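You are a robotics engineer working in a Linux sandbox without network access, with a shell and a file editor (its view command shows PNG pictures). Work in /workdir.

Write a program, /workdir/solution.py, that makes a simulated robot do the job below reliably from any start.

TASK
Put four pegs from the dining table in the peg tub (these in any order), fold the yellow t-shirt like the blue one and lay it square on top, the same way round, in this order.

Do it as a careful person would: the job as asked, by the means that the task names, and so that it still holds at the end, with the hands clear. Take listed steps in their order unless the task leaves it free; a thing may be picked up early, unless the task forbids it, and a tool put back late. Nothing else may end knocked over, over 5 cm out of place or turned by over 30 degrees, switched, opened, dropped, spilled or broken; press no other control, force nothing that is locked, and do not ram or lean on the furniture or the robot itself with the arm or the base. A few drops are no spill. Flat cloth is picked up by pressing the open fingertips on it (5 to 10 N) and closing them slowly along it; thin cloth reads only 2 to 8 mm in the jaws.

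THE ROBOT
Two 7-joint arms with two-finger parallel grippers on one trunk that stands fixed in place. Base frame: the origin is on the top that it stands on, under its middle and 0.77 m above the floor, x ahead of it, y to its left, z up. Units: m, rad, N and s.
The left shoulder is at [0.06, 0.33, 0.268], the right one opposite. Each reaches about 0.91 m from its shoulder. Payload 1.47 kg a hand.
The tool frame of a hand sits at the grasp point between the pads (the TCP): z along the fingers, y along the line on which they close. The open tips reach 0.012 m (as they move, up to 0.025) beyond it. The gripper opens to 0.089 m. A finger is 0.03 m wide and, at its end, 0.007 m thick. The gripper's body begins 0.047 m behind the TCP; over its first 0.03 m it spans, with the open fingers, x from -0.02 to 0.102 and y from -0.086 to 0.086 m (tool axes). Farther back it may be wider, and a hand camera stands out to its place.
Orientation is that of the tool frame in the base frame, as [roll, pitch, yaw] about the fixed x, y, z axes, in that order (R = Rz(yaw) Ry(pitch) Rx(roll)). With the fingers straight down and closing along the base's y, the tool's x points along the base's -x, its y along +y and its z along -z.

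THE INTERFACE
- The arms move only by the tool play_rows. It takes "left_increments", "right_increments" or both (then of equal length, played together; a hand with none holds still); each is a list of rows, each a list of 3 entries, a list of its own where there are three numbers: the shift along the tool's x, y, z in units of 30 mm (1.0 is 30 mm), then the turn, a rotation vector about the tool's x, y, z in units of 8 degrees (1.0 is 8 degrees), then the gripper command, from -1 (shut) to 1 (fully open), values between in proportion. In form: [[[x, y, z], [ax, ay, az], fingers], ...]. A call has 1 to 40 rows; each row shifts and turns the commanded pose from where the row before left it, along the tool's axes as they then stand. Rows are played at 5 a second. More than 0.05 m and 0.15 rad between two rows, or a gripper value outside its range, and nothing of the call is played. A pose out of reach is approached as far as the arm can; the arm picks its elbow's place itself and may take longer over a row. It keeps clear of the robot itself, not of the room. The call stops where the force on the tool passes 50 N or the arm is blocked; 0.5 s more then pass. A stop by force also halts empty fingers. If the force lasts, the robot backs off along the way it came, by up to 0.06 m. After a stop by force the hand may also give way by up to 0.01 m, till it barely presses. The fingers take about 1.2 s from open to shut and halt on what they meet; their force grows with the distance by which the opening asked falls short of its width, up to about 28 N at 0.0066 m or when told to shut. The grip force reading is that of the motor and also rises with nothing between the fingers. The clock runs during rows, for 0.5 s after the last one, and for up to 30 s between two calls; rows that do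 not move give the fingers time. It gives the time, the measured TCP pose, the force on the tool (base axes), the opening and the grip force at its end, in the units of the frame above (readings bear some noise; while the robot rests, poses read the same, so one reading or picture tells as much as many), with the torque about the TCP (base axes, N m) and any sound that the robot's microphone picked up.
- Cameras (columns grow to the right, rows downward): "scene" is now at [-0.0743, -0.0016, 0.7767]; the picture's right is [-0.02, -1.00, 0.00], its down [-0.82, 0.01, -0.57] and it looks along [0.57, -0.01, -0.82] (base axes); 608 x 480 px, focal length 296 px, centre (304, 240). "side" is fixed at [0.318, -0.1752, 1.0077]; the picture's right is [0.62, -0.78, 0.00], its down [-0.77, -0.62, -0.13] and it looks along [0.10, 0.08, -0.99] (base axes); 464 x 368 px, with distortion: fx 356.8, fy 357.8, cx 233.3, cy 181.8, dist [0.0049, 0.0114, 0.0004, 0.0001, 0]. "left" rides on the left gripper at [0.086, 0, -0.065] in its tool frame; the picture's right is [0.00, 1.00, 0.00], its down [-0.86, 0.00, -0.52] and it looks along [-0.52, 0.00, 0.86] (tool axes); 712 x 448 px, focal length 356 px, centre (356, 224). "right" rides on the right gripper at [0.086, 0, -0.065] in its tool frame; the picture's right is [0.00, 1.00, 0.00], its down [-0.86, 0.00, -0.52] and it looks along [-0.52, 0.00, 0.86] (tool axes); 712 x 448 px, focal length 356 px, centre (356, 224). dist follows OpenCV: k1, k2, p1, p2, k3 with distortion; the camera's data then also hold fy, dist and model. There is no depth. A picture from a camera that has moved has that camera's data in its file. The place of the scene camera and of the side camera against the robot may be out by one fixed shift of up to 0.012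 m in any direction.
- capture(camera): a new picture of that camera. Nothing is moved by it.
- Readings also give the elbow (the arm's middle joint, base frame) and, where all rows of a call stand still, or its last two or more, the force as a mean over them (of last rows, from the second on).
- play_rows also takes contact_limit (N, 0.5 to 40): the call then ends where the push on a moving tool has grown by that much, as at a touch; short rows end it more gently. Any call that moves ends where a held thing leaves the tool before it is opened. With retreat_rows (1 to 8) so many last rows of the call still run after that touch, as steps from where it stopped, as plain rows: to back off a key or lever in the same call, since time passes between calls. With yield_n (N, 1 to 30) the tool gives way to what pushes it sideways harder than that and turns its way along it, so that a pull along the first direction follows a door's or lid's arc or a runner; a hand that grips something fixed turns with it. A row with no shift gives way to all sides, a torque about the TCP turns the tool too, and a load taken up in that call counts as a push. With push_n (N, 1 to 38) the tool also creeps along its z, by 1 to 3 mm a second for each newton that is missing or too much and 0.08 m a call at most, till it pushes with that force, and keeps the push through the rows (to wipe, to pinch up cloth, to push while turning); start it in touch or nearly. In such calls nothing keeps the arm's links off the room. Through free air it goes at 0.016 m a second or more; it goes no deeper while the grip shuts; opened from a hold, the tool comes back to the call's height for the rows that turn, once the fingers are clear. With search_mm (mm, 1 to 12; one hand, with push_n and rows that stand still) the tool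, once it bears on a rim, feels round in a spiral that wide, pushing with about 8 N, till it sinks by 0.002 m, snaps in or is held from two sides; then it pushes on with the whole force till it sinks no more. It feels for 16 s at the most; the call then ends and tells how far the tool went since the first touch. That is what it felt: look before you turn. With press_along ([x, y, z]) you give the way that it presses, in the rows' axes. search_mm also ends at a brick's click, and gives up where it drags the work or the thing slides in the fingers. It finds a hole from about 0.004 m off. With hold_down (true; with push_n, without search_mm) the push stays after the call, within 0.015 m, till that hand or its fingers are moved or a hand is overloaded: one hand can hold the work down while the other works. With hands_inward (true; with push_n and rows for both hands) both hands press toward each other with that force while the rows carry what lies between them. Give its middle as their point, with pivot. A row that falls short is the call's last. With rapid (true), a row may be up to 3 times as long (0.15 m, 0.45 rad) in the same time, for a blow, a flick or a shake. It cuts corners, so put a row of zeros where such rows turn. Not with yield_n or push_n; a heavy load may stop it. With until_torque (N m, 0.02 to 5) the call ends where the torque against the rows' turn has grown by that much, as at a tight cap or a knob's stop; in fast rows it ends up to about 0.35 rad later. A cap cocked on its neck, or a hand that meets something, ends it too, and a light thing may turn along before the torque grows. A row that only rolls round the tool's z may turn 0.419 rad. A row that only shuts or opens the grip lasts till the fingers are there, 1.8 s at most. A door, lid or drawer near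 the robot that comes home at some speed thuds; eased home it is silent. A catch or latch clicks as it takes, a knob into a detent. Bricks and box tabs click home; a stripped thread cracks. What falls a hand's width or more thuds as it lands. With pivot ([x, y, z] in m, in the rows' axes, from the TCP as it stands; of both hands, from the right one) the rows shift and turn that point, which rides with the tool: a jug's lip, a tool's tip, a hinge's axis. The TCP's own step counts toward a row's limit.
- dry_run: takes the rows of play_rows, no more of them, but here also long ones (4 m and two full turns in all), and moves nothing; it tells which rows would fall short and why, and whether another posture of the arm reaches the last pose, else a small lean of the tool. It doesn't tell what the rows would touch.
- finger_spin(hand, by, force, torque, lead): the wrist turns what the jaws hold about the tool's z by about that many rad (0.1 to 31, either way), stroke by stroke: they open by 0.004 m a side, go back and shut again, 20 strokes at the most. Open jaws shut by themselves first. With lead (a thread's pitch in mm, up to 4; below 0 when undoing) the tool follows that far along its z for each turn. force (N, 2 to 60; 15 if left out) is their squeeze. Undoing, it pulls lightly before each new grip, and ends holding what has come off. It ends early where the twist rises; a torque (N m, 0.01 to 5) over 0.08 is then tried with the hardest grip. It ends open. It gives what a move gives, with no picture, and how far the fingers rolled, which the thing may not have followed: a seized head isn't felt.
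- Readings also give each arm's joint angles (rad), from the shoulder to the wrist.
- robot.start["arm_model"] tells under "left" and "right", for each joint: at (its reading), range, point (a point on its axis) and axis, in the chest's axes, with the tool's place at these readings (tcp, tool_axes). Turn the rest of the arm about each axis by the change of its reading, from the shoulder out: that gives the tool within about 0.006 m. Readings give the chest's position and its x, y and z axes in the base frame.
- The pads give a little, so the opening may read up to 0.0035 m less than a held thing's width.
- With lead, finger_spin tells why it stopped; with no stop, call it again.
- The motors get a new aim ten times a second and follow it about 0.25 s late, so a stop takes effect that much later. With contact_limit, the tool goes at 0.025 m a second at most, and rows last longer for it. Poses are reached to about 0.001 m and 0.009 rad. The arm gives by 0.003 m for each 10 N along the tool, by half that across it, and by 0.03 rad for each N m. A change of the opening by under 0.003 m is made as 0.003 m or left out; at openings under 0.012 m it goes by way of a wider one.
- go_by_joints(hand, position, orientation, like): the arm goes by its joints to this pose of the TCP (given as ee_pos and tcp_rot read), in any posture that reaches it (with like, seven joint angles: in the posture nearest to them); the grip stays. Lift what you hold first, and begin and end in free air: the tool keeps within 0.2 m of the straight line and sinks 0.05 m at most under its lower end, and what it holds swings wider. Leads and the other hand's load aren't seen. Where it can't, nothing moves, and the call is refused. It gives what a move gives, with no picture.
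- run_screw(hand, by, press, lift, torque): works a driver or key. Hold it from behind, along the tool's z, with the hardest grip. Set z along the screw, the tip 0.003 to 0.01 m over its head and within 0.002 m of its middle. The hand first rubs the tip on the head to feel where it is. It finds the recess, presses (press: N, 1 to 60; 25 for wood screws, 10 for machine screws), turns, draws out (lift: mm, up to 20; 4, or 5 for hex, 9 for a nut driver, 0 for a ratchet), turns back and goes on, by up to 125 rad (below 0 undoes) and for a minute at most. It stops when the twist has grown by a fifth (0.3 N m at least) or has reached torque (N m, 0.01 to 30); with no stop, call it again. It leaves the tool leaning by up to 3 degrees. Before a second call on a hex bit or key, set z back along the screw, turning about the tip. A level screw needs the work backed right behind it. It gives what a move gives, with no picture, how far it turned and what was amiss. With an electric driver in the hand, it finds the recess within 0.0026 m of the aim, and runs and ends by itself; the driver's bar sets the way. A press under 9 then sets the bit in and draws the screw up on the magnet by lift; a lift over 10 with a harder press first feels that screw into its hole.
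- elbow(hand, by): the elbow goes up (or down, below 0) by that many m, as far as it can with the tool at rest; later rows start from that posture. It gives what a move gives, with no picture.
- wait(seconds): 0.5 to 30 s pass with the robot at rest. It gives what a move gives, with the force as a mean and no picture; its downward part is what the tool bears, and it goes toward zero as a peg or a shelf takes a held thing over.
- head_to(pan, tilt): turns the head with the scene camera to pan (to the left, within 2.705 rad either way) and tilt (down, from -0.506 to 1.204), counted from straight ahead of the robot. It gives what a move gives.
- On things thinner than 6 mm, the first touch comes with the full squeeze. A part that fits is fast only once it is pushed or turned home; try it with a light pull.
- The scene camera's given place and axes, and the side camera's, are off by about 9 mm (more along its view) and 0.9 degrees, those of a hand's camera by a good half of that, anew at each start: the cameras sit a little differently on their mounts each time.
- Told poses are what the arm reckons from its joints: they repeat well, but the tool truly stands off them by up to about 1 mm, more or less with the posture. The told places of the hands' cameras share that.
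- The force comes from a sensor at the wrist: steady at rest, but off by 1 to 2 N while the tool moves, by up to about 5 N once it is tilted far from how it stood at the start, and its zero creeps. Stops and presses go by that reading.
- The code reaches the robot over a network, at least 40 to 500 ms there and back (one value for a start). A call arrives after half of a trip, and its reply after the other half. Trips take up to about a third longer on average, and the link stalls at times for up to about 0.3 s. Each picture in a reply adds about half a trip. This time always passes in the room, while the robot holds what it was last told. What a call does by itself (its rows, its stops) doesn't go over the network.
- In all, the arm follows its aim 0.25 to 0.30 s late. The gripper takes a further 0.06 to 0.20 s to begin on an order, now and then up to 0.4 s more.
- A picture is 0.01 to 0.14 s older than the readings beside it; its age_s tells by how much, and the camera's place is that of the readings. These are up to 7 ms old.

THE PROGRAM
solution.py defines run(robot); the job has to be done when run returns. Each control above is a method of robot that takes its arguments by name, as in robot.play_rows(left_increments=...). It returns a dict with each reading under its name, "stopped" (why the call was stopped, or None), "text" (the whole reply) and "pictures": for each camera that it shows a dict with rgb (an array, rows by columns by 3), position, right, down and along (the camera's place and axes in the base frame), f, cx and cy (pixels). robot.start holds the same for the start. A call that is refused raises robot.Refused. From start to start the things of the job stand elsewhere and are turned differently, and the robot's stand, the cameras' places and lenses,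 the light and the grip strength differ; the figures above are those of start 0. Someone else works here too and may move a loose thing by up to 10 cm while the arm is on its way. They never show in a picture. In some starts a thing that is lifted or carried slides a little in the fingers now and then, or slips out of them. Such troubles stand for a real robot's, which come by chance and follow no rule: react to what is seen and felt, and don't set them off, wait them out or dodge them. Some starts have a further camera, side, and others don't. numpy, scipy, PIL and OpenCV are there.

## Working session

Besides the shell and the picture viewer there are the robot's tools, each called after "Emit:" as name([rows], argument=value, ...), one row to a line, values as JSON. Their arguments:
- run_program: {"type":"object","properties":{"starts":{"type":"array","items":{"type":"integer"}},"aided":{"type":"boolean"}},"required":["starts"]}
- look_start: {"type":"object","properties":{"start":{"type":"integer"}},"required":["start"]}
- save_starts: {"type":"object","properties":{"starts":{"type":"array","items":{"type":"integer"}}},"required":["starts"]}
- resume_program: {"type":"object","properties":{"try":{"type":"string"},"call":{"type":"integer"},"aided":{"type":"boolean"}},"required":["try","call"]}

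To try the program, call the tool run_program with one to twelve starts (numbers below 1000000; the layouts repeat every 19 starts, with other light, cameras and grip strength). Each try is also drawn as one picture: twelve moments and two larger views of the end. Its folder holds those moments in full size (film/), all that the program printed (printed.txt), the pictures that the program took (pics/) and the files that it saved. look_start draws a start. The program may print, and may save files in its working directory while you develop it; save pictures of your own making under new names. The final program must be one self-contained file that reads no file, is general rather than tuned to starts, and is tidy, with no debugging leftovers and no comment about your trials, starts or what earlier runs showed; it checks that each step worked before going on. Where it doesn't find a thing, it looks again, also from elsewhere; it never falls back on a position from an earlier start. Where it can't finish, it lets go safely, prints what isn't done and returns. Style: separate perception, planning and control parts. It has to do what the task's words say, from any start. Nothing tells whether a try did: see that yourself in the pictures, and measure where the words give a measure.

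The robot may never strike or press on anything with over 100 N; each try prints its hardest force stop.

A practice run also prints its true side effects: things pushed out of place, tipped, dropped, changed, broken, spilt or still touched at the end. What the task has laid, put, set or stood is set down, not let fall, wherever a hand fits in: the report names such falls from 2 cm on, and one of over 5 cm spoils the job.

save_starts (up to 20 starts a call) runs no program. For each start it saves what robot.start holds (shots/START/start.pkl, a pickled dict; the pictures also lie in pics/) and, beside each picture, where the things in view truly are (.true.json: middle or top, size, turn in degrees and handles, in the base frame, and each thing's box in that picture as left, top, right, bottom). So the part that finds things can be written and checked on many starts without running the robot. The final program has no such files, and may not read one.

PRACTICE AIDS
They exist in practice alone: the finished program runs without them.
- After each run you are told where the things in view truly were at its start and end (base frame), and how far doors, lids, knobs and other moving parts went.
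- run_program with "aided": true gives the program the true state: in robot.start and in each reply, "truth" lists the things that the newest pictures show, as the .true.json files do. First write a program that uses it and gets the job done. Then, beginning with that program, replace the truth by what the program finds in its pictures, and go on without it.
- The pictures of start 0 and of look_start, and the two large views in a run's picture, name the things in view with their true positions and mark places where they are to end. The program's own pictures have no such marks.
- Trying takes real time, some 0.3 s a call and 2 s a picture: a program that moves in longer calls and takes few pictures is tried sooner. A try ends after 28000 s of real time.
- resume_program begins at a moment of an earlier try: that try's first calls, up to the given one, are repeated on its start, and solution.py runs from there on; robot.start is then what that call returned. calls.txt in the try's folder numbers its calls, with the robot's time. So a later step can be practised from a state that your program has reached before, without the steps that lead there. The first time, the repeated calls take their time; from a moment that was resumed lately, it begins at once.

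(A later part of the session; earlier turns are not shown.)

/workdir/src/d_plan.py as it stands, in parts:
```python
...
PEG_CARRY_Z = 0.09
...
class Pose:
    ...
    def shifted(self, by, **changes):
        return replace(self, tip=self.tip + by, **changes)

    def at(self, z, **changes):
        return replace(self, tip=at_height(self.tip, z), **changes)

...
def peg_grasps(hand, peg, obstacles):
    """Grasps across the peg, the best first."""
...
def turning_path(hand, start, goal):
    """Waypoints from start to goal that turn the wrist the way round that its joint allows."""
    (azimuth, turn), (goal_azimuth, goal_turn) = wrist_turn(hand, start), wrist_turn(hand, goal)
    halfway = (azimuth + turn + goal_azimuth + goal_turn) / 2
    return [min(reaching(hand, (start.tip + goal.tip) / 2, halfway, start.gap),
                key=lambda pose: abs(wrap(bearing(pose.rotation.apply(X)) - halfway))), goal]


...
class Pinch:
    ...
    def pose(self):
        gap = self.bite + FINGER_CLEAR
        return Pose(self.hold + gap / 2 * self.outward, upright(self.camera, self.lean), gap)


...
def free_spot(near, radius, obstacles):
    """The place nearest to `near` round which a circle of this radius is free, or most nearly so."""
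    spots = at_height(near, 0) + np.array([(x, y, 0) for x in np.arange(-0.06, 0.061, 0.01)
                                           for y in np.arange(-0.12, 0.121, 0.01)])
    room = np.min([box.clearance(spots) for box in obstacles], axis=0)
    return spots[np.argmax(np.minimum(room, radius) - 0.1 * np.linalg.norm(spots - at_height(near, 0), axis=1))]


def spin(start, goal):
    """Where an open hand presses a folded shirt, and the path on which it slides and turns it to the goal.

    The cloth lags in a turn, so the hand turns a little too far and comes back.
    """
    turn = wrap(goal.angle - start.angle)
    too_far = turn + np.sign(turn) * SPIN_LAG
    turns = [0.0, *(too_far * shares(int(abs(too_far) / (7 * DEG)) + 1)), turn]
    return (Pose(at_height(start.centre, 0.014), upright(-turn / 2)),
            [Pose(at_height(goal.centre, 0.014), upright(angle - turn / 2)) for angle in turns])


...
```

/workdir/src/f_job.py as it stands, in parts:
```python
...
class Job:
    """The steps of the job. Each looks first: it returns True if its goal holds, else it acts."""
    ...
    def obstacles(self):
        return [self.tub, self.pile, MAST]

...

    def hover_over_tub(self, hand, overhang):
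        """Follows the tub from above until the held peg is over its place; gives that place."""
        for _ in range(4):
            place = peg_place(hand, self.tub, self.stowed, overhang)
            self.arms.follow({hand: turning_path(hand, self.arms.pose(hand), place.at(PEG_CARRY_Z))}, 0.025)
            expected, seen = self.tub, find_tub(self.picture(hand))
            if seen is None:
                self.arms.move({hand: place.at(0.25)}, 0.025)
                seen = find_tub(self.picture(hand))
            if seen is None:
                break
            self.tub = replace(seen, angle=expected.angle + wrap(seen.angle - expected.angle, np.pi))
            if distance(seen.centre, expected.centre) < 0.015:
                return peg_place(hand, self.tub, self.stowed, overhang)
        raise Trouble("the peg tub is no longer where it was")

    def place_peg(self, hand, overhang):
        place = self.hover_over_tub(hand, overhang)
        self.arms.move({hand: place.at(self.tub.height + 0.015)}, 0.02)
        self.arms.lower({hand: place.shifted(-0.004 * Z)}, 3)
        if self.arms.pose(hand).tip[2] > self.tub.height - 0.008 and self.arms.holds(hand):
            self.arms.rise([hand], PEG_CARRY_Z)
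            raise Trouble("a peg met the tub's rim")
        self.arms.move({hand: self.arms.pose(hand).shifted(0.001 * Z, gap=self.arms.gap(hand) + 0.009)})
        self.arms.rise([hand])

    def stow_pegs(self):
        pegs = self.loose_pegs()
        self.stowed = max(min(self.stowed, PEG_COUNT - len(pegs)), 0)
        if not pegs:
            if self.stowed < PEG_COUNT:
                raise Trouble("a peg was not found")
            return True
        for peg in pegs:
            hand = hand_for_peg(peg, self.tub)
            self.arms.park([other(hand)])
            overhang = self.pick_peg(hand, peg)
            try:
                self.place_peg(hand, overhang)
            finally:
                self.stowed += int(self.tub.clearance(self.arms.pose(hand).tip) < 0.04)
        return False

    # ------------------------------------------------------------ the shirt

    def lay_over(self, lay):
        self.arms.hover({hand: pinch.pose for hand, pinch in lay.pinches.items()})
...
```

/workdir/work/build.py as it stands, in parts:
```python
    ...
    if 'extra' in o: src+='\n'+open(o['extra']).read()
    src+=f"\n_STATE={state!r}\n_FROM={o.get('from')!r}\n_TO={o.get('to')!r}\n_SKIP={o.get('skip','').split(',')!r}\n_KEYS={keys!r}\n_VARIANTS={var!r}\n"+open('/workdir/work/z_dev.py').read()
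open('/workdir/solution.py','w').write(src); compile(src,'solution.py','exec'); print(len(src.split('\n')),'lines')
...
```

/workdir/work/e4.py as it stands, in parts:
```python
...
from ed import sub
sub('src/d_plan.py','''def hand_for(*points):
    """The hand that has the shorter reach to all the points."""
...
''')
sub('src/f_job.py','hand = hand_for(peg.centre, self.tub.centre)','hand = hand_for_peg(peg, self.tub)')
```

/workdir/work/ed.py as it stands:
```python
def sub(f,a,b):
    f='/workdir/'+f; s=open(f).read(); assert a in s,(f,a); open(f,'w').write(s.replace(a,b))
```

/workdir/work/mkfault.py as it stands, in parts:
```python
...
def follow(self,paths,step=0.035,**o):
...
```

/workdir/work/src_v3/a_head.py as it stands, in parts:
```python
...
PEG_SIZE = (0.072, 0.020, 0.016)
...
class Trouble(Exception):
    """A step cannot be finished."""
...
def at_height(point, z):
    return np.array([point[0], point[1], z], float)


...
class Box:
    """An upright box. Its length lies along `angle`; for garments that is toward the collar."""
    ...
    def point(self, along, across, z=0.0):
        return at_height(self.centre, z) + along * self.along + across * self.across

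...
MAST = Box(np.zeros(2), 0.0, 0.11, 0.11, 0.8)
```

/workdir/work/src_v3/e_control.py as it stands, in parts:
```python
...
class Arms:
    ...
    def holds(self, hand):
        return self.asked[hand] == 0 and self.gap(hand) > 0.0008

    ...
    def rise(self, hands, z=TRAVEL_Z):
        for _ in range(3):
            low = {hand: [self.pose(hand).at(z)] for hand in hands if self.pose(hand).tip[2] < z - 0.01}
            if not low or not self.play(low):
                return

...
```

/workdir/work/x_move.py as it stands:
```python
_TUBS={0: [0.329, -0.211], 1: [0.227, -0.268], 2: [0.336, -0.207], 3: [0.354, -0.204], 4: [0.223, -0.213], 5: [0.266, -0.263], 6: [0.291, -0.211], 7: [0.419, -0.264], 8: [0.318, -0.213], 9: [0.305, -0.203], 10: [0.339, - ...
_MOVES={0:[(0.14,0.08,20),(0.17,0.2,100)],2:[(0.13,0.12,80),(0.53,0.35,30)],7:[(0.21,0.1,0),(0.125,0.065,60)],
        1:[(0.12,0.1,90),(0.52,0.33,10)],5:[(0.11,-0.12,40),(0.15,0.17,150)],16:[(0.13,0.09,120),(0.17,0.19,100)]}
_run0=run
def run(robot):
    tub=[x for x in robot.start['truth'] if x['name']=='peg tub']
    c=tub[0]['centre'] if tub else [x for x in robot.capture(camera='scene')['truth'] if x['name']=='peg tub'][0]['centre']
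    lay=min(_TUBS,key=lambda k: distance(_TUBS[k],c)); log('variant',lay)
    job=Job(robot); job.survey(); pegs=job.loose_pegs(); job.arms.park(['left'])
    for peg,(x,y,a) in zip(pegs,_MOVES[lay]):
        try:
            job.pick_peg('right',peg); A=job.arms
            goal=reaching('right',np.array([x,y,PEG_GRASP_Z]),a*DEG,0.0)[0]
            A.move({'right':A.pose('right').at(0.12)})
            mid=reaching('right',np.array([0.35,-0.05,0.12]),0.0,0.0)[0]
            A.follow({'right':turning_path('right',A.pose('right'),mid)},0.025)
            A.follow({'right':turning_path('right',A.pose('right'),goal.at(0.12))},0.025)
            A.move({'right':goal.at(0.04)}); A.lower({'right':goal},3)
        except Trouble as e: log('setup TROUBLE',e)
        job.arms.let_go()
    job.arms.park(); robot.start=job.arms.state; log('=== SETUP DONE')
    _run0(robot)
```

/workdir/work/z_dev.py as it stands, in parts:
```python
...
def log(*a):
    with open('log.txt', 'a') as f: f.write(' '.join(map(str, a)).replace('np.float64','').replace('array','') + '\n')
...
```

Emit:
run_program(starts=[0,2,7,1,5,16], aided=true)

```text
start 0: the program ran to its end; ended at 248 s after 154 calls; force stops 0; side effects: none; picture: runs/036_start0/film.png
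truly, at the start (base frame, m): peg middle [0.68, -0.358, 0.008], turned 27.0 degrees; line tub top [0.329, -0.211, 0.004], turned 96.0 degrees; peg middle [0.564, -0.305, 0.008], turned -77.0 degrees; peg middle [0.684, -0.21, 0.008], turned -173.0 degrees; peg middle [0.371, -0.33, 0.008], turned 70.0 degrees; yellow t-shirt middle [0.507, 0.03, 0.002], its own corners (two of the hem, then the upper outer ends) [[0.276, -0.136, 0.002], [0.275, 0.197, 0.002], [0.622, 0.283, 0.003], [0.622, -0.222, 0.003]], the middle of its top edge [0.71, 0.03, 0.002], 100% lying open; peg tub middle [0.329, -0.211, 0.028], turned 96.0 degrees; folded blue t-shirt middle [0.4, 0.335, 0.031], turned -89.0 degrees; folded green t-shirt middle [0.406, 0.341, 0.01], turned -92.0 degrees
truly, at the end (base frame, m): peg middle [0.353, -0.207, 0.012], turned -80.0 degrees; line tub top [0.329, -0.211, 0.004], turned 96.0 degrees; peg middle [0.33, -0.227, 0.028], turned 5.0 degrees; peg middle [0.312, -0.212, 0.012], turned 97.0 degrees; peg middle [0.327, -0.195, 0.028], turned 6.0 degrees; yellow t-shirt middle [0.507, 0.03, 0.002], its own corners (two of the hem, then the upper outer ends) [[0.276, -0.136, 0.002], [0.275, 0.197, 0.002], [0.622, 0.283, 0.003], [0.622, -0.222, 0.003]], the middle of its top edge [0.71, 0.03, 0.002], 100% lying open; folded blue t-shirt middle [0.4, 0.335, 0.031], turned -89.0 degrees; folded green t-shirt middle [0.406, 0.341, 0.01], turned -92.0 degrees; peg tub middle [0.329, -0.211, 0.028], turned 96.0 degrees

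start 2: the program ran to its end; ended at 295 s after 163 calls; force stops 0; side effects: none; picture: runs/036_start2/film.png
truly, at the start (base frame, m): peg middle [0.414, -0.317, 0.008], turned 94.0 degrees; line tub top [0.336, -0.207, 0.004], turned 91.0 degrees; peg middle [0.63, -0.247, 0.008], turned 48.0 degrees; peg middle [0.632, -0.332, 0.008], turned 89.0 degrees; peg middle [0.456, -0.287, 0.008], turned -97.0 degrees; yellow t-shirt middle [0.457, 0.03, 0.002], its own corners (two of the hem, then the upper outer ends) [[0.226, -0.136, 0.002], [0.225, 0.197, 0.002], [0.572, 0.283, 0.003], [0.572, -0.222, 0.003]], the middle of its top edge [0.66, 0.03, 0.002], 100% lying open; peg tub middle [0.336, -0.207, 0.028], turned 91.0 degrees; folded blue t-shirt middle [0.345, 0.319, 0.031], turned -89.0 degrees; folded green t-shirt middle [0.35, 0.325, 0.01], turned -91.0 degrees
truly, at the end (base frame, m): peg middle [0.337, -0.225, 0.028], turned -178.0 degrees; line tub top [0.336, -0.207, 0.004], turned 91.0 degrees; peg middle [0.358, -0.204, 0.012], turned 92.0 degrees; peg middle [0.32, -0.207, 0.012], turned 92.0 degrees; peg middle [0.336, -0.187, 0.028], turned 4.0 degrees; yellow t-shirt middle [0.457, 0.03, 0.002], its own corners (two of the hem, then the upper outer ends) [[0.226, -0.136, 0.002], [0.225, 0.197, 0.002], [0.572, 0.283, 0.003], [0.572, -0.222, 0.003]], the middle of its top edge [0.66, 0.03, 0.002], 100% lying open; folded blue t-shirt middle [0.345, 0.319, 0.031], turned -89.0 degrees; folded green t-shirt middle [0.35, 0.325, 0.01], turned -91.0 degrees; peg tub middle [0.336, -0.207, 0.028], turned 91.0 degrees

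start 7: the program ran to its end; ended at 271 s after 150 calls; force stops 0; side effects: none; picture: runs/036_start7/film.png
truly, at the start (base frame, m): peg middle [0.663, -0.365, 0.008], turned -154.0 degrees; line tub top [0.419, -0.264, 0.004], turned 95.0 degrees; peg middle [0.462, -0.404, 0.008], turned 94.0 degrees; peg middle [0.577, -0.382, 0.008], turned -44.0 degrees; peg middle [0.224, -0.116, 0.008], turned -85.0 degrees; yellow t-shirt middle [0.507, -0.02, 0.002], its own corners (two of the hem, then the upper outer ends) [[0.276, -0.186, 0.002], [0.275, 0.147, 0.002], [0.622, 0.233, 0.003], [0.622, -0.272, 0.003]], the middle of its top edge [0.71, -0.02, 0.002], 100% lying open; peg tub middle [0.419, -0.264, 0.028], turned 95.0 degrees; folded blue t-shirt middle [0.41, 0.281, 0.031], turned -88.0 degrees; folded green t-shirt middle [0.416, 0.287, 0.01], turned -90.0 degrees
truly, at the end (base frame, m): peg middle [0.416, -0.244, 0.028], turned -178.0 degrees; line tub top [0.419, -0.264, 0.004], turned 95.0 degrees; peg middle [0.419, -0.282, 0.028], turned 5.0 degrees; peg middle [0.439, -0.262, 0.012], turned -84.0 degrees; peg middle [0.401, -0.267, 0.012], turned -85.0 degrees; yellow t-shirt middle [0.507, -0.02, 0.002], its own corners (two of the hem, then the upper outer ends) [[0.276, -0.186, 0.002], [0.275, 0.147, 0.002], [0.622, 0.233, 0.003], [0.622, -0.272, 0.003]], the middle of its top edge [0.71, -0.02, 0.002], 100% lying open; folded blue t-shirt middle [0.41, 0.281, 0.031], turned -88.0 degrees; folded green t-shirt middle [0.416, 0.287, 0.01], turned -90.0 degrees; peg tub middle [0.419, -0.264, 0.028], turned 95.0 degrees

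start 1: the program ran to its end; ended at 298 s after 168 calls; force stops 0; side effects: line peg3 was dropped, not set down; peg was let fall 8 cm into its place; picture: runs/036_start1/film.png
truly, at the start (base frame, m): peg middle [0.57, -0.306, 0.008], turned -50.0 degrees; line tub top [0.227, -0.268, 0.004], turned 90.0 degrees; peg middle [0.396, -0.295, 0.008], turned 107.0 degrees; peg middle [0.132, -0.168, 0.008], turned 155.0 degrees; peg middle [0.471, -0.308, 0.008], turned -154.0 degrees; yellow t-shirt middle [0.407, -0.02, 0.002], its own corners (two of the hem, then the upper outer ends) [[0.176, -0.187, 0.002], [0.176, 0.146, 0.002], [0.522, 0.232, 0.003], [0.522, -0.272, 0.003]], the middle of its top edge [0.61, -0.02, 0.002], 100% lying open; peg tub middle [0.227, -0.268, 0.028], turned 90.0 degrees
truly, at the end (base frame, m): peg middle [0.191, -0.278, 0.014], turned 102.0 degrees; line tub top [0.227, -0.269, 0.004], turned 90.0 degrees; peg middle [0.224, -0.287, 0.03], turned 179.0 degrees; peg middle [0.245, -0.269, 0.012], turned 89.0 degrees; peg middle [0.225, -0.249, 0.03], turned 0.0 degrees; yellow t-shirt middle [0.407, -0.02, 0.002], its own corners (two of the hem, then the upper outer ends) [[0.176, -0.187, 0.002], [0.176, 0.146, 0.002], [0.522, 0.232, 0.003], [0.522, -0.272, 0.003]], the middle of its top edge [0.61, -0.02, 0.002], 100% lying open; folded blue t-shirt middle [0.293, 0.286, 0.031], turned -87.0 degrees; folded green t-shirt middle [0.298, 0.292, 0.01], turned -90.0 degrees; peg tub middle [0.227, -0.269, 0.028], turned 90.0 degrees

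start 5: the program ran to its end; ended at 295 s after 149 calls; force stops 0; side effects: none; picture: runs/036_start5/film.png
truly, at the start (base frame, m): peg middle [0.565, -0.303, 0.008], turned -3.0 degrees; line tub top [0.266, -0.263, 0.004], turned 91.0 degrees; peg middle [0.649, -0.225, 0.008], turned 76.0 degrees; peg middle [0.488, -0.381, 0.008], turned 154.0 degrees; peg middle [0.39, -0.282, 0.008], turned 46.0 degrees; yellow t-shirt middle [0.457, -0.02, 0.002], its own corners (two of the hem, then the upper outer ends) [[0.226, -0.187, 0.002], [0.226, 0.146, 0.002], [0.572, 0.232, 0.003], [0.572, -0.272, 0.003]], the middle of its top edge [0.66, -0.02, 0.002], 100% lying open; peg tub middle [0.266, -0.263, 0.028], turned 91.0 degrees; folded blue t-shirt middle [0.343, 0.275, 0.031], turned -89.0 degrees; folded green t-shirt middle [0.348, 0.282, 0.01], turned -91.0 degrees
truly, at the end (base frame, m): peg middle [0.291, -0.262, 0.012], turned 89.0 degrees; line tub top [0.267, -0.263, 0.004], turned 91.0 degrees; peg middle [0.266, -0.28, 0.028], turned -179.0 degrees; peg middle [0.25, -0.265, 0.012], turned -88.0 degrees; peg middle [0.266, -0.24, 0.028], turned 3.0 degrees; yellow t-shirt middle [0.457, -0.02, 0.002], its own corners (two of the hem, then the upper outer ends) [[0.226, -0.187, 0.002], [0.226, 0.146, 0.002], [0.572, 0.232, 0.003], [0.572, -0.272, 0.002]], the middle of its top edge [0.66, -0.02, 0.002], 100% lying open; folded blue t-shirt middle [0.343, 0.275, 0.031], turned -89.0 degrees; folded green t-shirt middle [0.348, 0.282, 0.01], turned -91.0 degrees; peg tub middle [0.267, -0.263, 0.028], turned 91.0 degrees

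start 16: the program ran to its end; ended at 256 s after 151 calls; force stops 0; side effects: none; picture: runs/036_start16/film.png
truly, at the start (base frame, m): peg middle [0.387, -0.339, 0.008], turned 91.0 degrees; line tub top [0.58, -0.319, 0.004], turned -79.0 degrees; peg middle [0.312, -0.24, 0.008], turned 99.0 degrees; peg middle [0.431, -0.212, 0.008], turned 99.0 degrees; peg middle [0.442, -0.358, 0.008], turned 79.0 degrees; yellow t-shirt middle [0.457, 0.03, 0.002], its own corners (two of the hem, then the upper outer ends) [[0.226, -0.136, 0.002], [0.225, 0.197, 0.002], [0.572, 0.283, 0.003], [0.572, -0.222, 0.003]], the middle of its top edge [0.66, 0.03, 0.002], 100% lying open; peg tub middle [0.58, -0.319, 0.028], turned -79.0 degrees
truly, at the end (base frame, m): peg middle [0.576, -0.297, 0.028], turned 9.0 degrees; line tub top [0.58, -0.319, 0.004], turned -79.0 degrees; peg middle [0.586, -0.338, 0.028], turned 20.0 degrees; peg middle [0.602, -0.315, 0.012], turned -77.0 degrees; peg middle [0.564, -0.32, 0.012], turned -81.0 degrees; yellow t-shirt middle [0.457, 0.03, 0.002], its own corners (two of the hem, then the upper outer ends) [[0.226, -0.136, 0.002], [0.225, 0.197, 0.002], [0.572, 0.283, 0.003], [0.572, -0.222, 0.003]], the middle of its top edge [0.66, 0.03, 0.002], 100% lying open; folded blue t-shirt middle [0.368, 0.354, 0.031], turned -90.0 degrees; folded green t-shirt middle [0.373, 0.36, 0.01], turned -92.0 degrees; peg tub middle [0.58, -0.319, 0.028], turned -79.0 degrees
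```

```bash
cd /workdir; cp work/final_033.py solution.py; grep -nE "TROUBLE|REFUSED|SETUP|heard|out of reach|left the tool" runs/036_start1/log.txt | cut -c1-220; n=$(grep -n "heard" runs/036_start1/log.txt | head -1 | cut -d: -f1); sed -n "$((n-22)),$((n+10))p" runs/036_start1/log.txt | cut -c1-230; for s in 0 2 5 7 16; do echo "## $s"; sed -n '/SETUP DONE/,$p' runs/036_start$s/log.txt | grep -E "TROUBLE|REFUSED|heard|out of reach|left the tool" | cut -c1-200; done
```

```text
55:   !! right hand out of reach, approached as far as the arm can: row 4 (row 4: the arm would meet the other arm; short by 0.015 m and 0.0 rad)
57:   !! right hand out of reach, approached as far as the arm can: row 1 (row 1: the arm would meet the other arm; short by 0.015 m and 0.0 rad)
80:=== SETUP DONE
159:   !! left hand out of reach, approached as far as the arm can: row 15 (row 15: the arm would meet the other arm; short by 0.024 m and 0.0 rad)
160:  TROUBLE in hover_over_tub the left hand fell short
162:   !! left hand out of reach, approached as far as the arm can: row 1 (row 1: the arm would meet the other arm; short by 0.004 m and 0.0 rad)
## 0
## 2
## 5
## 7
## 16sed: invalid option -- '2'
Usage: sed [OPTION]... {script-only-if-no-other-script} [input-file]...

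  -n, --quiet, --silent
                 suppress automatic printing of pattern space
      --debug
                 annotate program execution
  -e script, --expression=script
                 add the script to the commands to be executed
  -f script-file, --file=script-file
                 add the contents of script-file to the commands to be executed
  --follow-symlinks
                 follow symlinks when processing in place
  -i[SUFFIX], --in-place[=SUFFIX]
                 edit files in place (makes backup if SUFFIX supplied)
  -l N, --line-length=N
                 specify the desired line-wrap length for the 'l' command
  --posix
                 disable all GNU extensions.
  -E, -r, --regexp-extended
                 use extended regular expressions in the script
                 (for portability use POSIX -E).
  -s, --separate
                 consider files as separate rather than as a single,
                 continuous long stream.
      --sandbox
                 operate in sandbox mode (disable e/r/w commands).
  -u, --unbuffered
                 load minimal amounts of data from the input files and flush
                 the output buffers more often
  -z, --null-data
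                 separate lines by NUL characters
      --help     display this help and exit
      --version  output version information and exit

If no -e, --expression, -f, or --file option is given, then the first
non-option argument is taken as the sed script to interpret.  All
remaining arguments are names of input files; if no input files are
specified, then the standard input is read.

GNU sed home page: <https://www.gnu.org/software/sed/>.
General help using GNU software: <https://www.gnu.org/gethelp/>.
```

```bash
cd /workdir; sed -n 146,175p runs/036_start1/log.txt | cut -c1-230
```

```text
#108 travel<park<stow_pegs t=191 w=191 r[ 0.245 -0.273  0.153] F[-0.  0.  1.] g0.0888/0.1 J3,7=0.3,-1.5
#109 travel<park<stow_pegs t=193 w=193 r[ 0.32  -0.52   0.292] F[-0.  0.  0.] g0.0888/0.0 J3,7=-0.1,-0.6
#110 travel<hover_over_peg<pick_peg t=194 w=194 l[0.32  0.52  0.304] F[-0.  0. -0.] g0.0403/0.1 J3,7=-0.1,-0.6
#111 travel<hover_over_peg<pick_peg t=196 w=196 l[0.123 0.103 0.164] F[ 0.  0. -0.] g0.0403/0.0 J3,7=0.7,-0.7
#112 hover_over_peg<pick_peg<stow_pegs t=197 w=197 l[0.123 0.104 0.113] F[-0.  0. -0.] g0.0403/0.0 J3,7=0.8,-0.7
#113 capture left picture<hover_over_peg<pick_peg
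  = find_tub None
  = find_pegs [Box(0.1205,0.1091 a91.4 L0.0722 W0.0200 H0.016)]
#114 pick_peg<stow_pegs<until_done t=199 w=199 l[0.121 0.109 0.085] F[ 0.  0. -0.] g0.0403/0.0 J3,7=0.8,-0.7
#115 lower<pick_peg<stow_pegs t=202 w=201 l[0.12  0.108 0.027] F[ 0.  0. -0.] g0.0403/0.1 J3,7=0.7,-0.6
#116 pick_peg<stow_pegs<until_done t=204 w=202 l[0.12  0.108 0.027] F[ 0.  0. -0.] g0.02/28.2 J3,7=0.7,-0.6
#117 pick_peg<stow_pegs<until_done t=206 w=204 l[0.12  0.108 0.115] F[ 0.  0. -0.] g0.02/27.9 J3,7=0.5,-0.6
#118 hover_over_tub<place_peg<stow_pegs t=209 w=209 l[ 0.198 -0.226  0.114] F[ 0.  0. -0.] g0.02/28.3 J3,7=0.6,0.0
   !! left hand out of reach, approached as far as the arm can: row 15 (row 15: the arm would meet the other arm; short by 0.024 m and 0.0 rad)
  TROUBLE in hover_over_tub the left hand fell short
#119 lower<let_go<until_done t=210 w=211 l[ 0.198 -0.225  0.114] F[-0.  0. -0.] g0.02/27.9 J3,7=0.6,-0.0
   !! left hand out of reach, approached as far as the arm can: row 1 (row 1: the arm would meet the other arm; short by 0.004 m and 0.0 rad)
#120 let_go<until_done<put_pegs_away t=212 w=212 l[ 0.198 -0.225  0.114] F[-0.  0. -0.] g0.0296/0.1 J3,7=0.6,-0.0
#121 rise<let_go<until_done t=213 w=214 l[ 0.198 -0.225  0.163] F[ 0.  0. -1.] g0.0296/0.1 J3,7=0.7,-0.0
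#122 travel<park<look_from t=215 w=215 l[ 0.198 -0.225  0.15 ] F[ 0.  0. -0.] g0.0888/0.1 J3,7=0.7,-0.0
#123 travel<park<look_from t=217 w=217 l[0.32  0.52  0.292] F[ 0.  0. -0.] g0.0888/0.0 J3,7=-0.1,-0.6
#124 travel<look_from<sweep t=219 w=220 r[ 0.44 -0.22  0.36] F[ 0. -0.  0.] g0.0888/0.1 J3,7=0.0,0.5
#125 capture right picture<look_from<sweep
  = find_tub Box(0.2256,-0.2679 a-1.3 L0.1300 W0.1100 H0.055)
  = find_pegs [Box(0.5688,-0.3056 a130.0 L0.0697 W0.0200 H0.016)]
#126 travel<look_from<sweep t=222 w=223 r[ 0.364 -0.2    0.355] F[-0. -0.  0.] g0.0888/0.0 J3,7=-0.0,0.4
#127 capture right picture<look_from<sweep
  = find_tub Box(0.2228,-0.2688 a-1.5 L0.1300 W0.1100 H0.055)
  = find_pegs []
#128 travel<park<look_from t=224 w=226 r[ 0.32  -0.52   0.292] F[-0.  0.  0.] g0.0888/0.1 J3,7=-0.1,-0.6
```

```bash
cd /workdir; cat > work/e5.py <<'EOF'
import sys; sys.path.insert(0,'/workdir/work')
from ed import sub
sub('src/d_plan.py','''def spin(start, goal):''','''def peg_rest(hand, obstacles):
    """The pose over a free spot in front of the mast, where both hands can reach a peg."""
    spot = free_spot(MAST.point(0.14, 0.0), 0.06, obstacles)
    return peg_grasps(hand, Box(spot, 0.0, *PEG_SIZE), obstacles)[0].at(PEG_CARRY_Z, gap=0.0)


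def spin(start, goal):''')
sub('src/f_job.py','''            try:
                self.place_peg(hand, overhang)
            finally:
''','''            try:
                self.place_peg(hand, overhang)
            except Trouble:
                if self.arms.holds(hand):
                    self.carry_peg(hand, peg_rest(hand, [*self.obstacles(), self.shirt.body, *pegs]))
                raise
            finally:
''')
sub('src/f_job.py','''    def hover_over_tub(self, hand, overhang):''','''    def carry_peg(self, hand, goal):
        self.arms.rise([hand], PEG_CARRY_Z)
        self.arms.follow({hand: turning_path(hand, self.arms.pose(hand), goal)}, 0.025)

    def hover_over_tub(self, hand, overhang):''')
sub('src/f_job.py','''            self.arms.follow({hand: turning_path(hand, self.arms.pose(hand), place.at(PEG_CARRY_Z))}, 0.025)
''','''            self.carry_peg(hand, place.at(PEG_CARRY_Z))
''')
sub('src/f_job.py','''            self.arms.rise([hand], PEG_CARRY_Z)
            raise Trouble("a peg met the tub's rim")''','''            raise Trouble("a peg met the tub's rim")''')
EOF
python3 work/e5.py; python3 work/build.py final
python3 - <<'EOF'
p='/workdir/work/x_move.py'; t=open(p).read()
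t=t.replace("_MOVES={","_MOVES={4:[],14:[(0.13,0.12,80),(0.5,0.36,0)],13:[(0.13,0.12,20),(0.5,0.33,0)],17:[],")
t=t.replace("    _run0(robot)\n","    _BAD.extend({4:[1,2],17:[2,4]}.get(lay,[])); _run0(robot)\n")
t+='''
_BAD=[]; _K=[0]; _hov=Job.hover_over_tub
def hover_over_tub(self,hand,overhang):
    place=_hov(self,hand,overhang); _K[0]+=1
    if _K[0] in _BAD: log('   !! INJECTED miss'); return place.shifted(0.03*at_height(place.rotation.apply(X),0)*(1 if place.rotation.apply(X)[1]>-0.5 else -1)*1.5)
    return place
Job.hover_over_tub=hover_over_tub
'''
open(p,'w').write(t)
EOF
python3 work/build.py extra=work/x_move.py to=put_pegs_away
```

```text
1289 lines
long lines []
1422 lines
```

Emit:
run_program(starts=[1,4,14,13,17], aided=true)

```text
start 1: the program ran to its end; ended at 324 s after 181 calls; force stops 0; side effects: none; picture: runs/037_start1/film.png
truly, at the start (base frame, m): peg middle [0.57, -0.306, 0.008], turned -50.0 degrees; line tub top [0.227, -0.268, 0.004], turned 90.0 degrees; peg middle [0.396, -0.295, 0.008], turned 107.0 degrees; peg middle [0.132, -0.168, 0.008], turned 155.0 degrees; peg middle [0.471, -0.308, 0.008], turned -154.0 degrees; yellow t-shirt middle [0.407, -0.02, 0.002], its own corners (two of the hem, then the upper outer ends) [[0.176, -0.187, 0.002], [0.176, 0.146, 0.002], [0.522, 0.232, 0.003], [0.522, -0.272, 0.003]], the middle of its top edge [0.61, -0.02, 0.002], 100% lying open; peg tub middle [0.227, -0.268, 0.028], turned 90.0 degrees
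truly, at the end (base frame, m): peg middle [0.227, -0.25, 0.028], turned 0.0 degrees; line tub top [0.227, -0.268, 0.004], turned 90.0 degrees; peg middle [0.209, -0.265, 0.012], turned 87.0 degrees; peg middle [0.25, -0.269, 0.012], turned 84.0 degrees; peg middle [0.224, -0.286, 0.028], turned -1.0 degrees; yellow t-shirt middle [0.407, -0.02, 0.002], its own corners (two of the hem, then the upper outer ends) [[0.176, -0.187, 0.002], [0.176, 0.146, 0.002], [0.522, 0.232, 0.003], [0.522, -0.272, 0.003]], the middle of its top edge [0.61, -0.02, 0.002], 100% lying open; folded blue t-shirt middle [0.293, 0.286, 0.031], turned -87.0 degrees; folded green t-shirt middle [0.298, 0.292, 0.01], turned -90.0 degrees; peg tub middle [0.227, -0.268, 0.028], turned 90.0 degrees

start 4: the program ran to its end; ended at 273 s after 157 calls; force stops 0; side effects: none; picture: runs/037_start4/film.png
truly, at the start (base frame, m): peg middle [0.128, -0.001, 0.008], turned 15.0 degrees; line tub top [0.223, -0.213, 0.004], turned 85.0 degrees; peg middle [0.455, -0.348, 0.008], turned -87.0 degrees; peg middle [0.599, -0.307, 0.008], turned 111.0 degrees; peg middle [0.35, -0.319, 0.008], turned 70.0 degrees; yellow t-shirt middle [0.457, 0.03, 0.002], its own corners (two of the hem, then the upper outer ends) [[0.226, -0.137, 0.002], [0.226, 0.196, 0.002], [0.572, 0.282, 0.003], [0.572, -0.222, 0.003]], the middle of its top edge [0.66, 0.03, 0.002], 100% lying open; peg tub middle [0.223, -0.213, 0.028], turned 85.0 degrees; folded blue t-shirt middle [0.351, 0.343, 0.031], turned -87.0 degrees; folded green t-shirt middle [0.356, 0.35, 0.01], turned -89.0 degrees
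truly, at the end (base frame, m): peg middle [0.207, -0.212, 0.012], turned 82.0 degrees; line tub top [0.224, -0.212, 0.004], turned 85.0 degrees; peg middle [0.222, -0.23, 0.028], turned -2.0 degrees; peg middle [0.245, -0.214, 0.012], turned -96.0 degrees; peg middle [0.226, -0.191, 0.028], turned -2.0 degrees; yellow t-shirt middle [0.457, 0.03, 0.002], its own corners (two of the hem, then the upper outer ends) [[0.226, -0.137, 0.002], [0.226, 0.196, 0.002], [0.572, 0.282, 0.003], [0.572, -0.222, 0.003]], the middle of its top edge [0.66, 0.03, 0.002], 100% lying open; folded blue t-shirt middle [0.351, 0.343, 0.031], turned -87.0 degrees; folded green t-shirt middle [0.356, 0.35, 0.01], turned -89.0 degrees; peg tub middle [0.224, -0.212, 0.028], turned 85.0 degrees

start 14: the program ran to its end; ended at 308 s after 159 calls; force stops 0; side effects: none; picture: runs/037_start14/film.png
truly, at the start (base frame, m): peg middle [0.422, -0.195, 0.008], turned 92.0 degrees; line tub top [0.219, -0.21, 0.004], turned 78.0 degrees; peg middle [0.566, -0.272, 0.008], turned 170.0 degrees; peg middle [0.414, -0.335, 0.008], turned 76.0 degrees; peg middle [0.539, -0.373, 0.008], turned 158.0 degrees; yellow t-shirt middle [0.457, 0.03, 0.002], its own corners (two of the hem, then the upper outer ends) [[0.226, -0.136, 0.002], [0.225, 0.197, 0.002], [0.572, 0.283, 0.003], [0.572, -0.222, 0.003]], the middle of its top edge [0.66, 0.03, 0.002], 100% lying open; peg tub middle [0.219, -0.21, 0.028], turned 78.0 degrees; folded blue t-shirt middle [0.345, 0.322, 0.031], turned -89.0 degrees; folded green t-shirt middle [0.35, 0.328, 0.01], turned -91.0 degrees
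truly, at the end (base frame, m): peg middle [0.214, -0.223, 0.028], turned -10.0 degrees; line tub top [0.22, -0.208, 0.004], turned 78.0 degrees; peg middle [0.241, -0.21, 0.012], turned 78.0 degrees; peg middle [0.201, -0.207, 0.012], turned 79.0 degrees; peg middle [0.223, -0.186, 0.028], turned 171.0 degrees; yellow t-shirt middle [0.457, 0.03, 0.002], its own corners (two of the hem, then the upper outer ends) [[0.226, -0.136, 0.002], [0.225, 0.197, 0.002], [0.572, 0.283, 0.003], [0.572, -0.222, 0.003]], the middle of its top edge [0.66, 0.03, 0.002], 100% lying open; folded blue t-shirt middle [0.345, 0.322, 0.031], turned -89.0 degrees; folded green t-shirt middle [0.35, 0.328, 0.01], turned -91.0 degrees; peg tub middle [0.22, -0.208, 0.028], turned 78.0 degrees

start 13: the program ran to its end; ended at 258 s after 155 calls; force stops 0; side effects: none; picture: runs/037_start13/film.png
truly, at the start (base frame, m): peg middle [0.564, -0.418, 0.008], turned 38.0 degrees; line tub top [0.259, -0.267, 0.004], turned 84.0 degrees; peg middle [0.431, -0.351, 0.008], turned 70.0 degrees; peg middle [0.373, -0.307, 0.008], turned 104.0 degrees; peg middle [0.558, -0.323, 0.008], turned 179.0 degrees; yellow t-shirt middle [0.407, -0.02, 0.002], its own corners (two of the hem, then the upper outer ends) [[0.176, -0.187, 0.002], [0.176, 0.146, 0.002], [0.522, 0.232, 0.003], [0.522, -0.272, 0.003]], the middle of its top edge [0.61, -0.02, 0.002], 100% lying open; peg tub middle [0.259, -0.267, 0.028], turned 84.0 degrees; folded blue t-shirt middle [0.293, 0.275, 0.031], turned -89.0 degrees; folded green t-shirt middle [0.298, 0.282, 0.01], turned -91.0 degrees
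truly, at the end (base frame, m): peg middle [0.283, -0.268, 0.012], turned -93.0 degrees; line tub top [0.26, -0.267, 0.004], turned 84.0 degrees; peg middle [0.265, -0.247, 0.028], turned 173.0 degrees; peg middle [0.243, -0.267, 0.012], turned -95.0 degrees; peg middle [0.259, -0.285, 0.028], turned -5.0 degrees; yellow t-shirt middle [0.407, -0.02, 0.002], its own corners (two of the hem, then the upper outer ends) [[0.176, -0.187, 0.002], [0.176, 0.146, 0.002], [0.522, 0.232, 0.003], [0.522, -0.272, 0.003]], the middle of its top edge [0.61, -0.02, 0.002], 100% lying open; folded blue t-shirt middle [0.293, 0.275, 0.031], turned -89.0 degrees; folded green t-shirt middle [0.298, 0.282, 0.01], turned -91.0 degrees; peg tub middle [0.26, -0.267, 0.028], turned 84.0 degrees

start 17: the program ran to its end; ended at 292 s after 159 calls; force stops 0; side effects: none; picture: runs/037_start17/film.png
truly, at the start (base frame, m): peg middle [0.56, -0.365, 0.008], turned 172.0 degrees; line tub top [0.44, -0.253, 0.004], turned 96.0 degrees; peg middle [0.706, -0.301, 0.008], turned -42.0 degrees; peg middle [0.612, -0.304, 0.008], turned -14.0 degrees; peg middle [0.213, -0.086, 0.008], turned 73.0 degrees; yellow t-shirt middle [0.507, -0.02, 0.002], its own corners (two of the hem, then the upper outer ends) [[0.276, -0.187, 0.002], [0.276, 0.146, 0.002], [0.622, 0.232, 0.003], [0.622, -0.272, 0.003]], the middle of its top edge [0.71, -0.02, 0.002], 100% lying open; peg tub middle [0.44, -0.253, 0.028], turned 96.0 degrees; folded blue t-shirt middle [0.393, 0.275, 0.031], turned -89.0 degrees; folded green t-shirt middle [0.398, 0.282, 0.01], turned -91.0 degrees
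truly, at the end (base frame, m): peg middle [0.461, -0.251, 0.012], turned 94.0 degrees; line tub top [0.44, -0.252, 0.004], turned 96.0 degrees; peg middle [0.437, -0.231, 0.028], turned 8.0 degrees; peg middle [0.422, -0.255, 0.012], turned -85.0 degrees; peg middle [0.441, -0.269, 0.028], turned 6.0 degrees; yellow t-shirt middle [0.507, -0.02, 0.002], its own corners (two of the hem, then the upper outer ends) [[0.276, -0.187, 0.002], [0.276, 0.146, 0.002], [0.622, 0.232, 0.003], [0.622, -0.272, 0.002]], the middle of its top edge [0.71, -0.02, 0.002], 100% lying open; folded blue t-shirt middle [0.393, 0.275, 0.031], turned -89.0 degrees; folded green t-shirt middle [0.398, 0.282, 0.01], turned -91.0 degrees; peg tub middle [0.44, -0.252, 0.028], turned 96.0 degrees
```

```bash
cd /workdir; for s in 1 4 14 13 17; do echo "## $s"; sed -n '/SETUP DONE/,$p' runs/037_start$s/log.txt | grep -E "TROUBLE|REFUSED|heard|out of reach|left the tool|INJ|lower<let_go" | cut -c1-170; done; python3 work/build.py final; grep -n -iE "trial|start [0-9]|debug|earlier run|open\(|print\(" solution.py; python3 -m pyflakes solution.py 2>&1 | head
```

```text
## 1
   !! left hand out of reach, approached as far as the arm can: row 14 (row 14: the arm would meet the other arm; short by 0.003 m and 0.0 rad)
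  TROUBLE in carry_peg the left hand fell short
#116 lower<let_go<until_done t=212 w=208 l[0.121 0.    0.033] F[ 0.  0. -0.] g0.02/27.7 J3,7=0.8,1.4
## 4
   !! INJECTED miss
  TROUBLE in place_peg a peg met the tub's rim
#66 lower<let_go<until_done t=119 w=117 r[0.132 0.071 0.033] F[-0. -0. -0.] g0.0201/28.1 J3,7=0.4,1.5
   !! INJECTED miss
  TROUBLE in place_peg a peg met the tub's rim
#88 lower<let_go<until_done t=160 w=158 r[ 0.15  -0.07   0.032] F[0. 0. 0.] g0.0201/27.6 J3,7=0.8,1.0
## 14
## 13
## 17
   !! INJECTED miss
  TROUBLE in place_peg a peg met the tub's rim
#82 lower<let_go<until_done t=153 w=159 r[ 0.14  -0.001  0.033] F[0. 0. 0.] g0.02/22.8 J3,7=1.7,0.9
   !! INJECTED miss
  TROUBLE in place_peg a peg met the tub's rim
#118 lower<let_go<until_done t=222 w=225 r[0.14  0.069 0.033] F[0. 0. 0.] g0.02/22.8 J3,7=0.5,1.5
1289 lines
long lines []
1282:            print(f"Not done: {', '.join(name for _, name in STEPS[number:])} ({trouble}).")
1288:        print(f"The arms could not be parked ({trouble}).")
python3.13: No module named pyflakes
```

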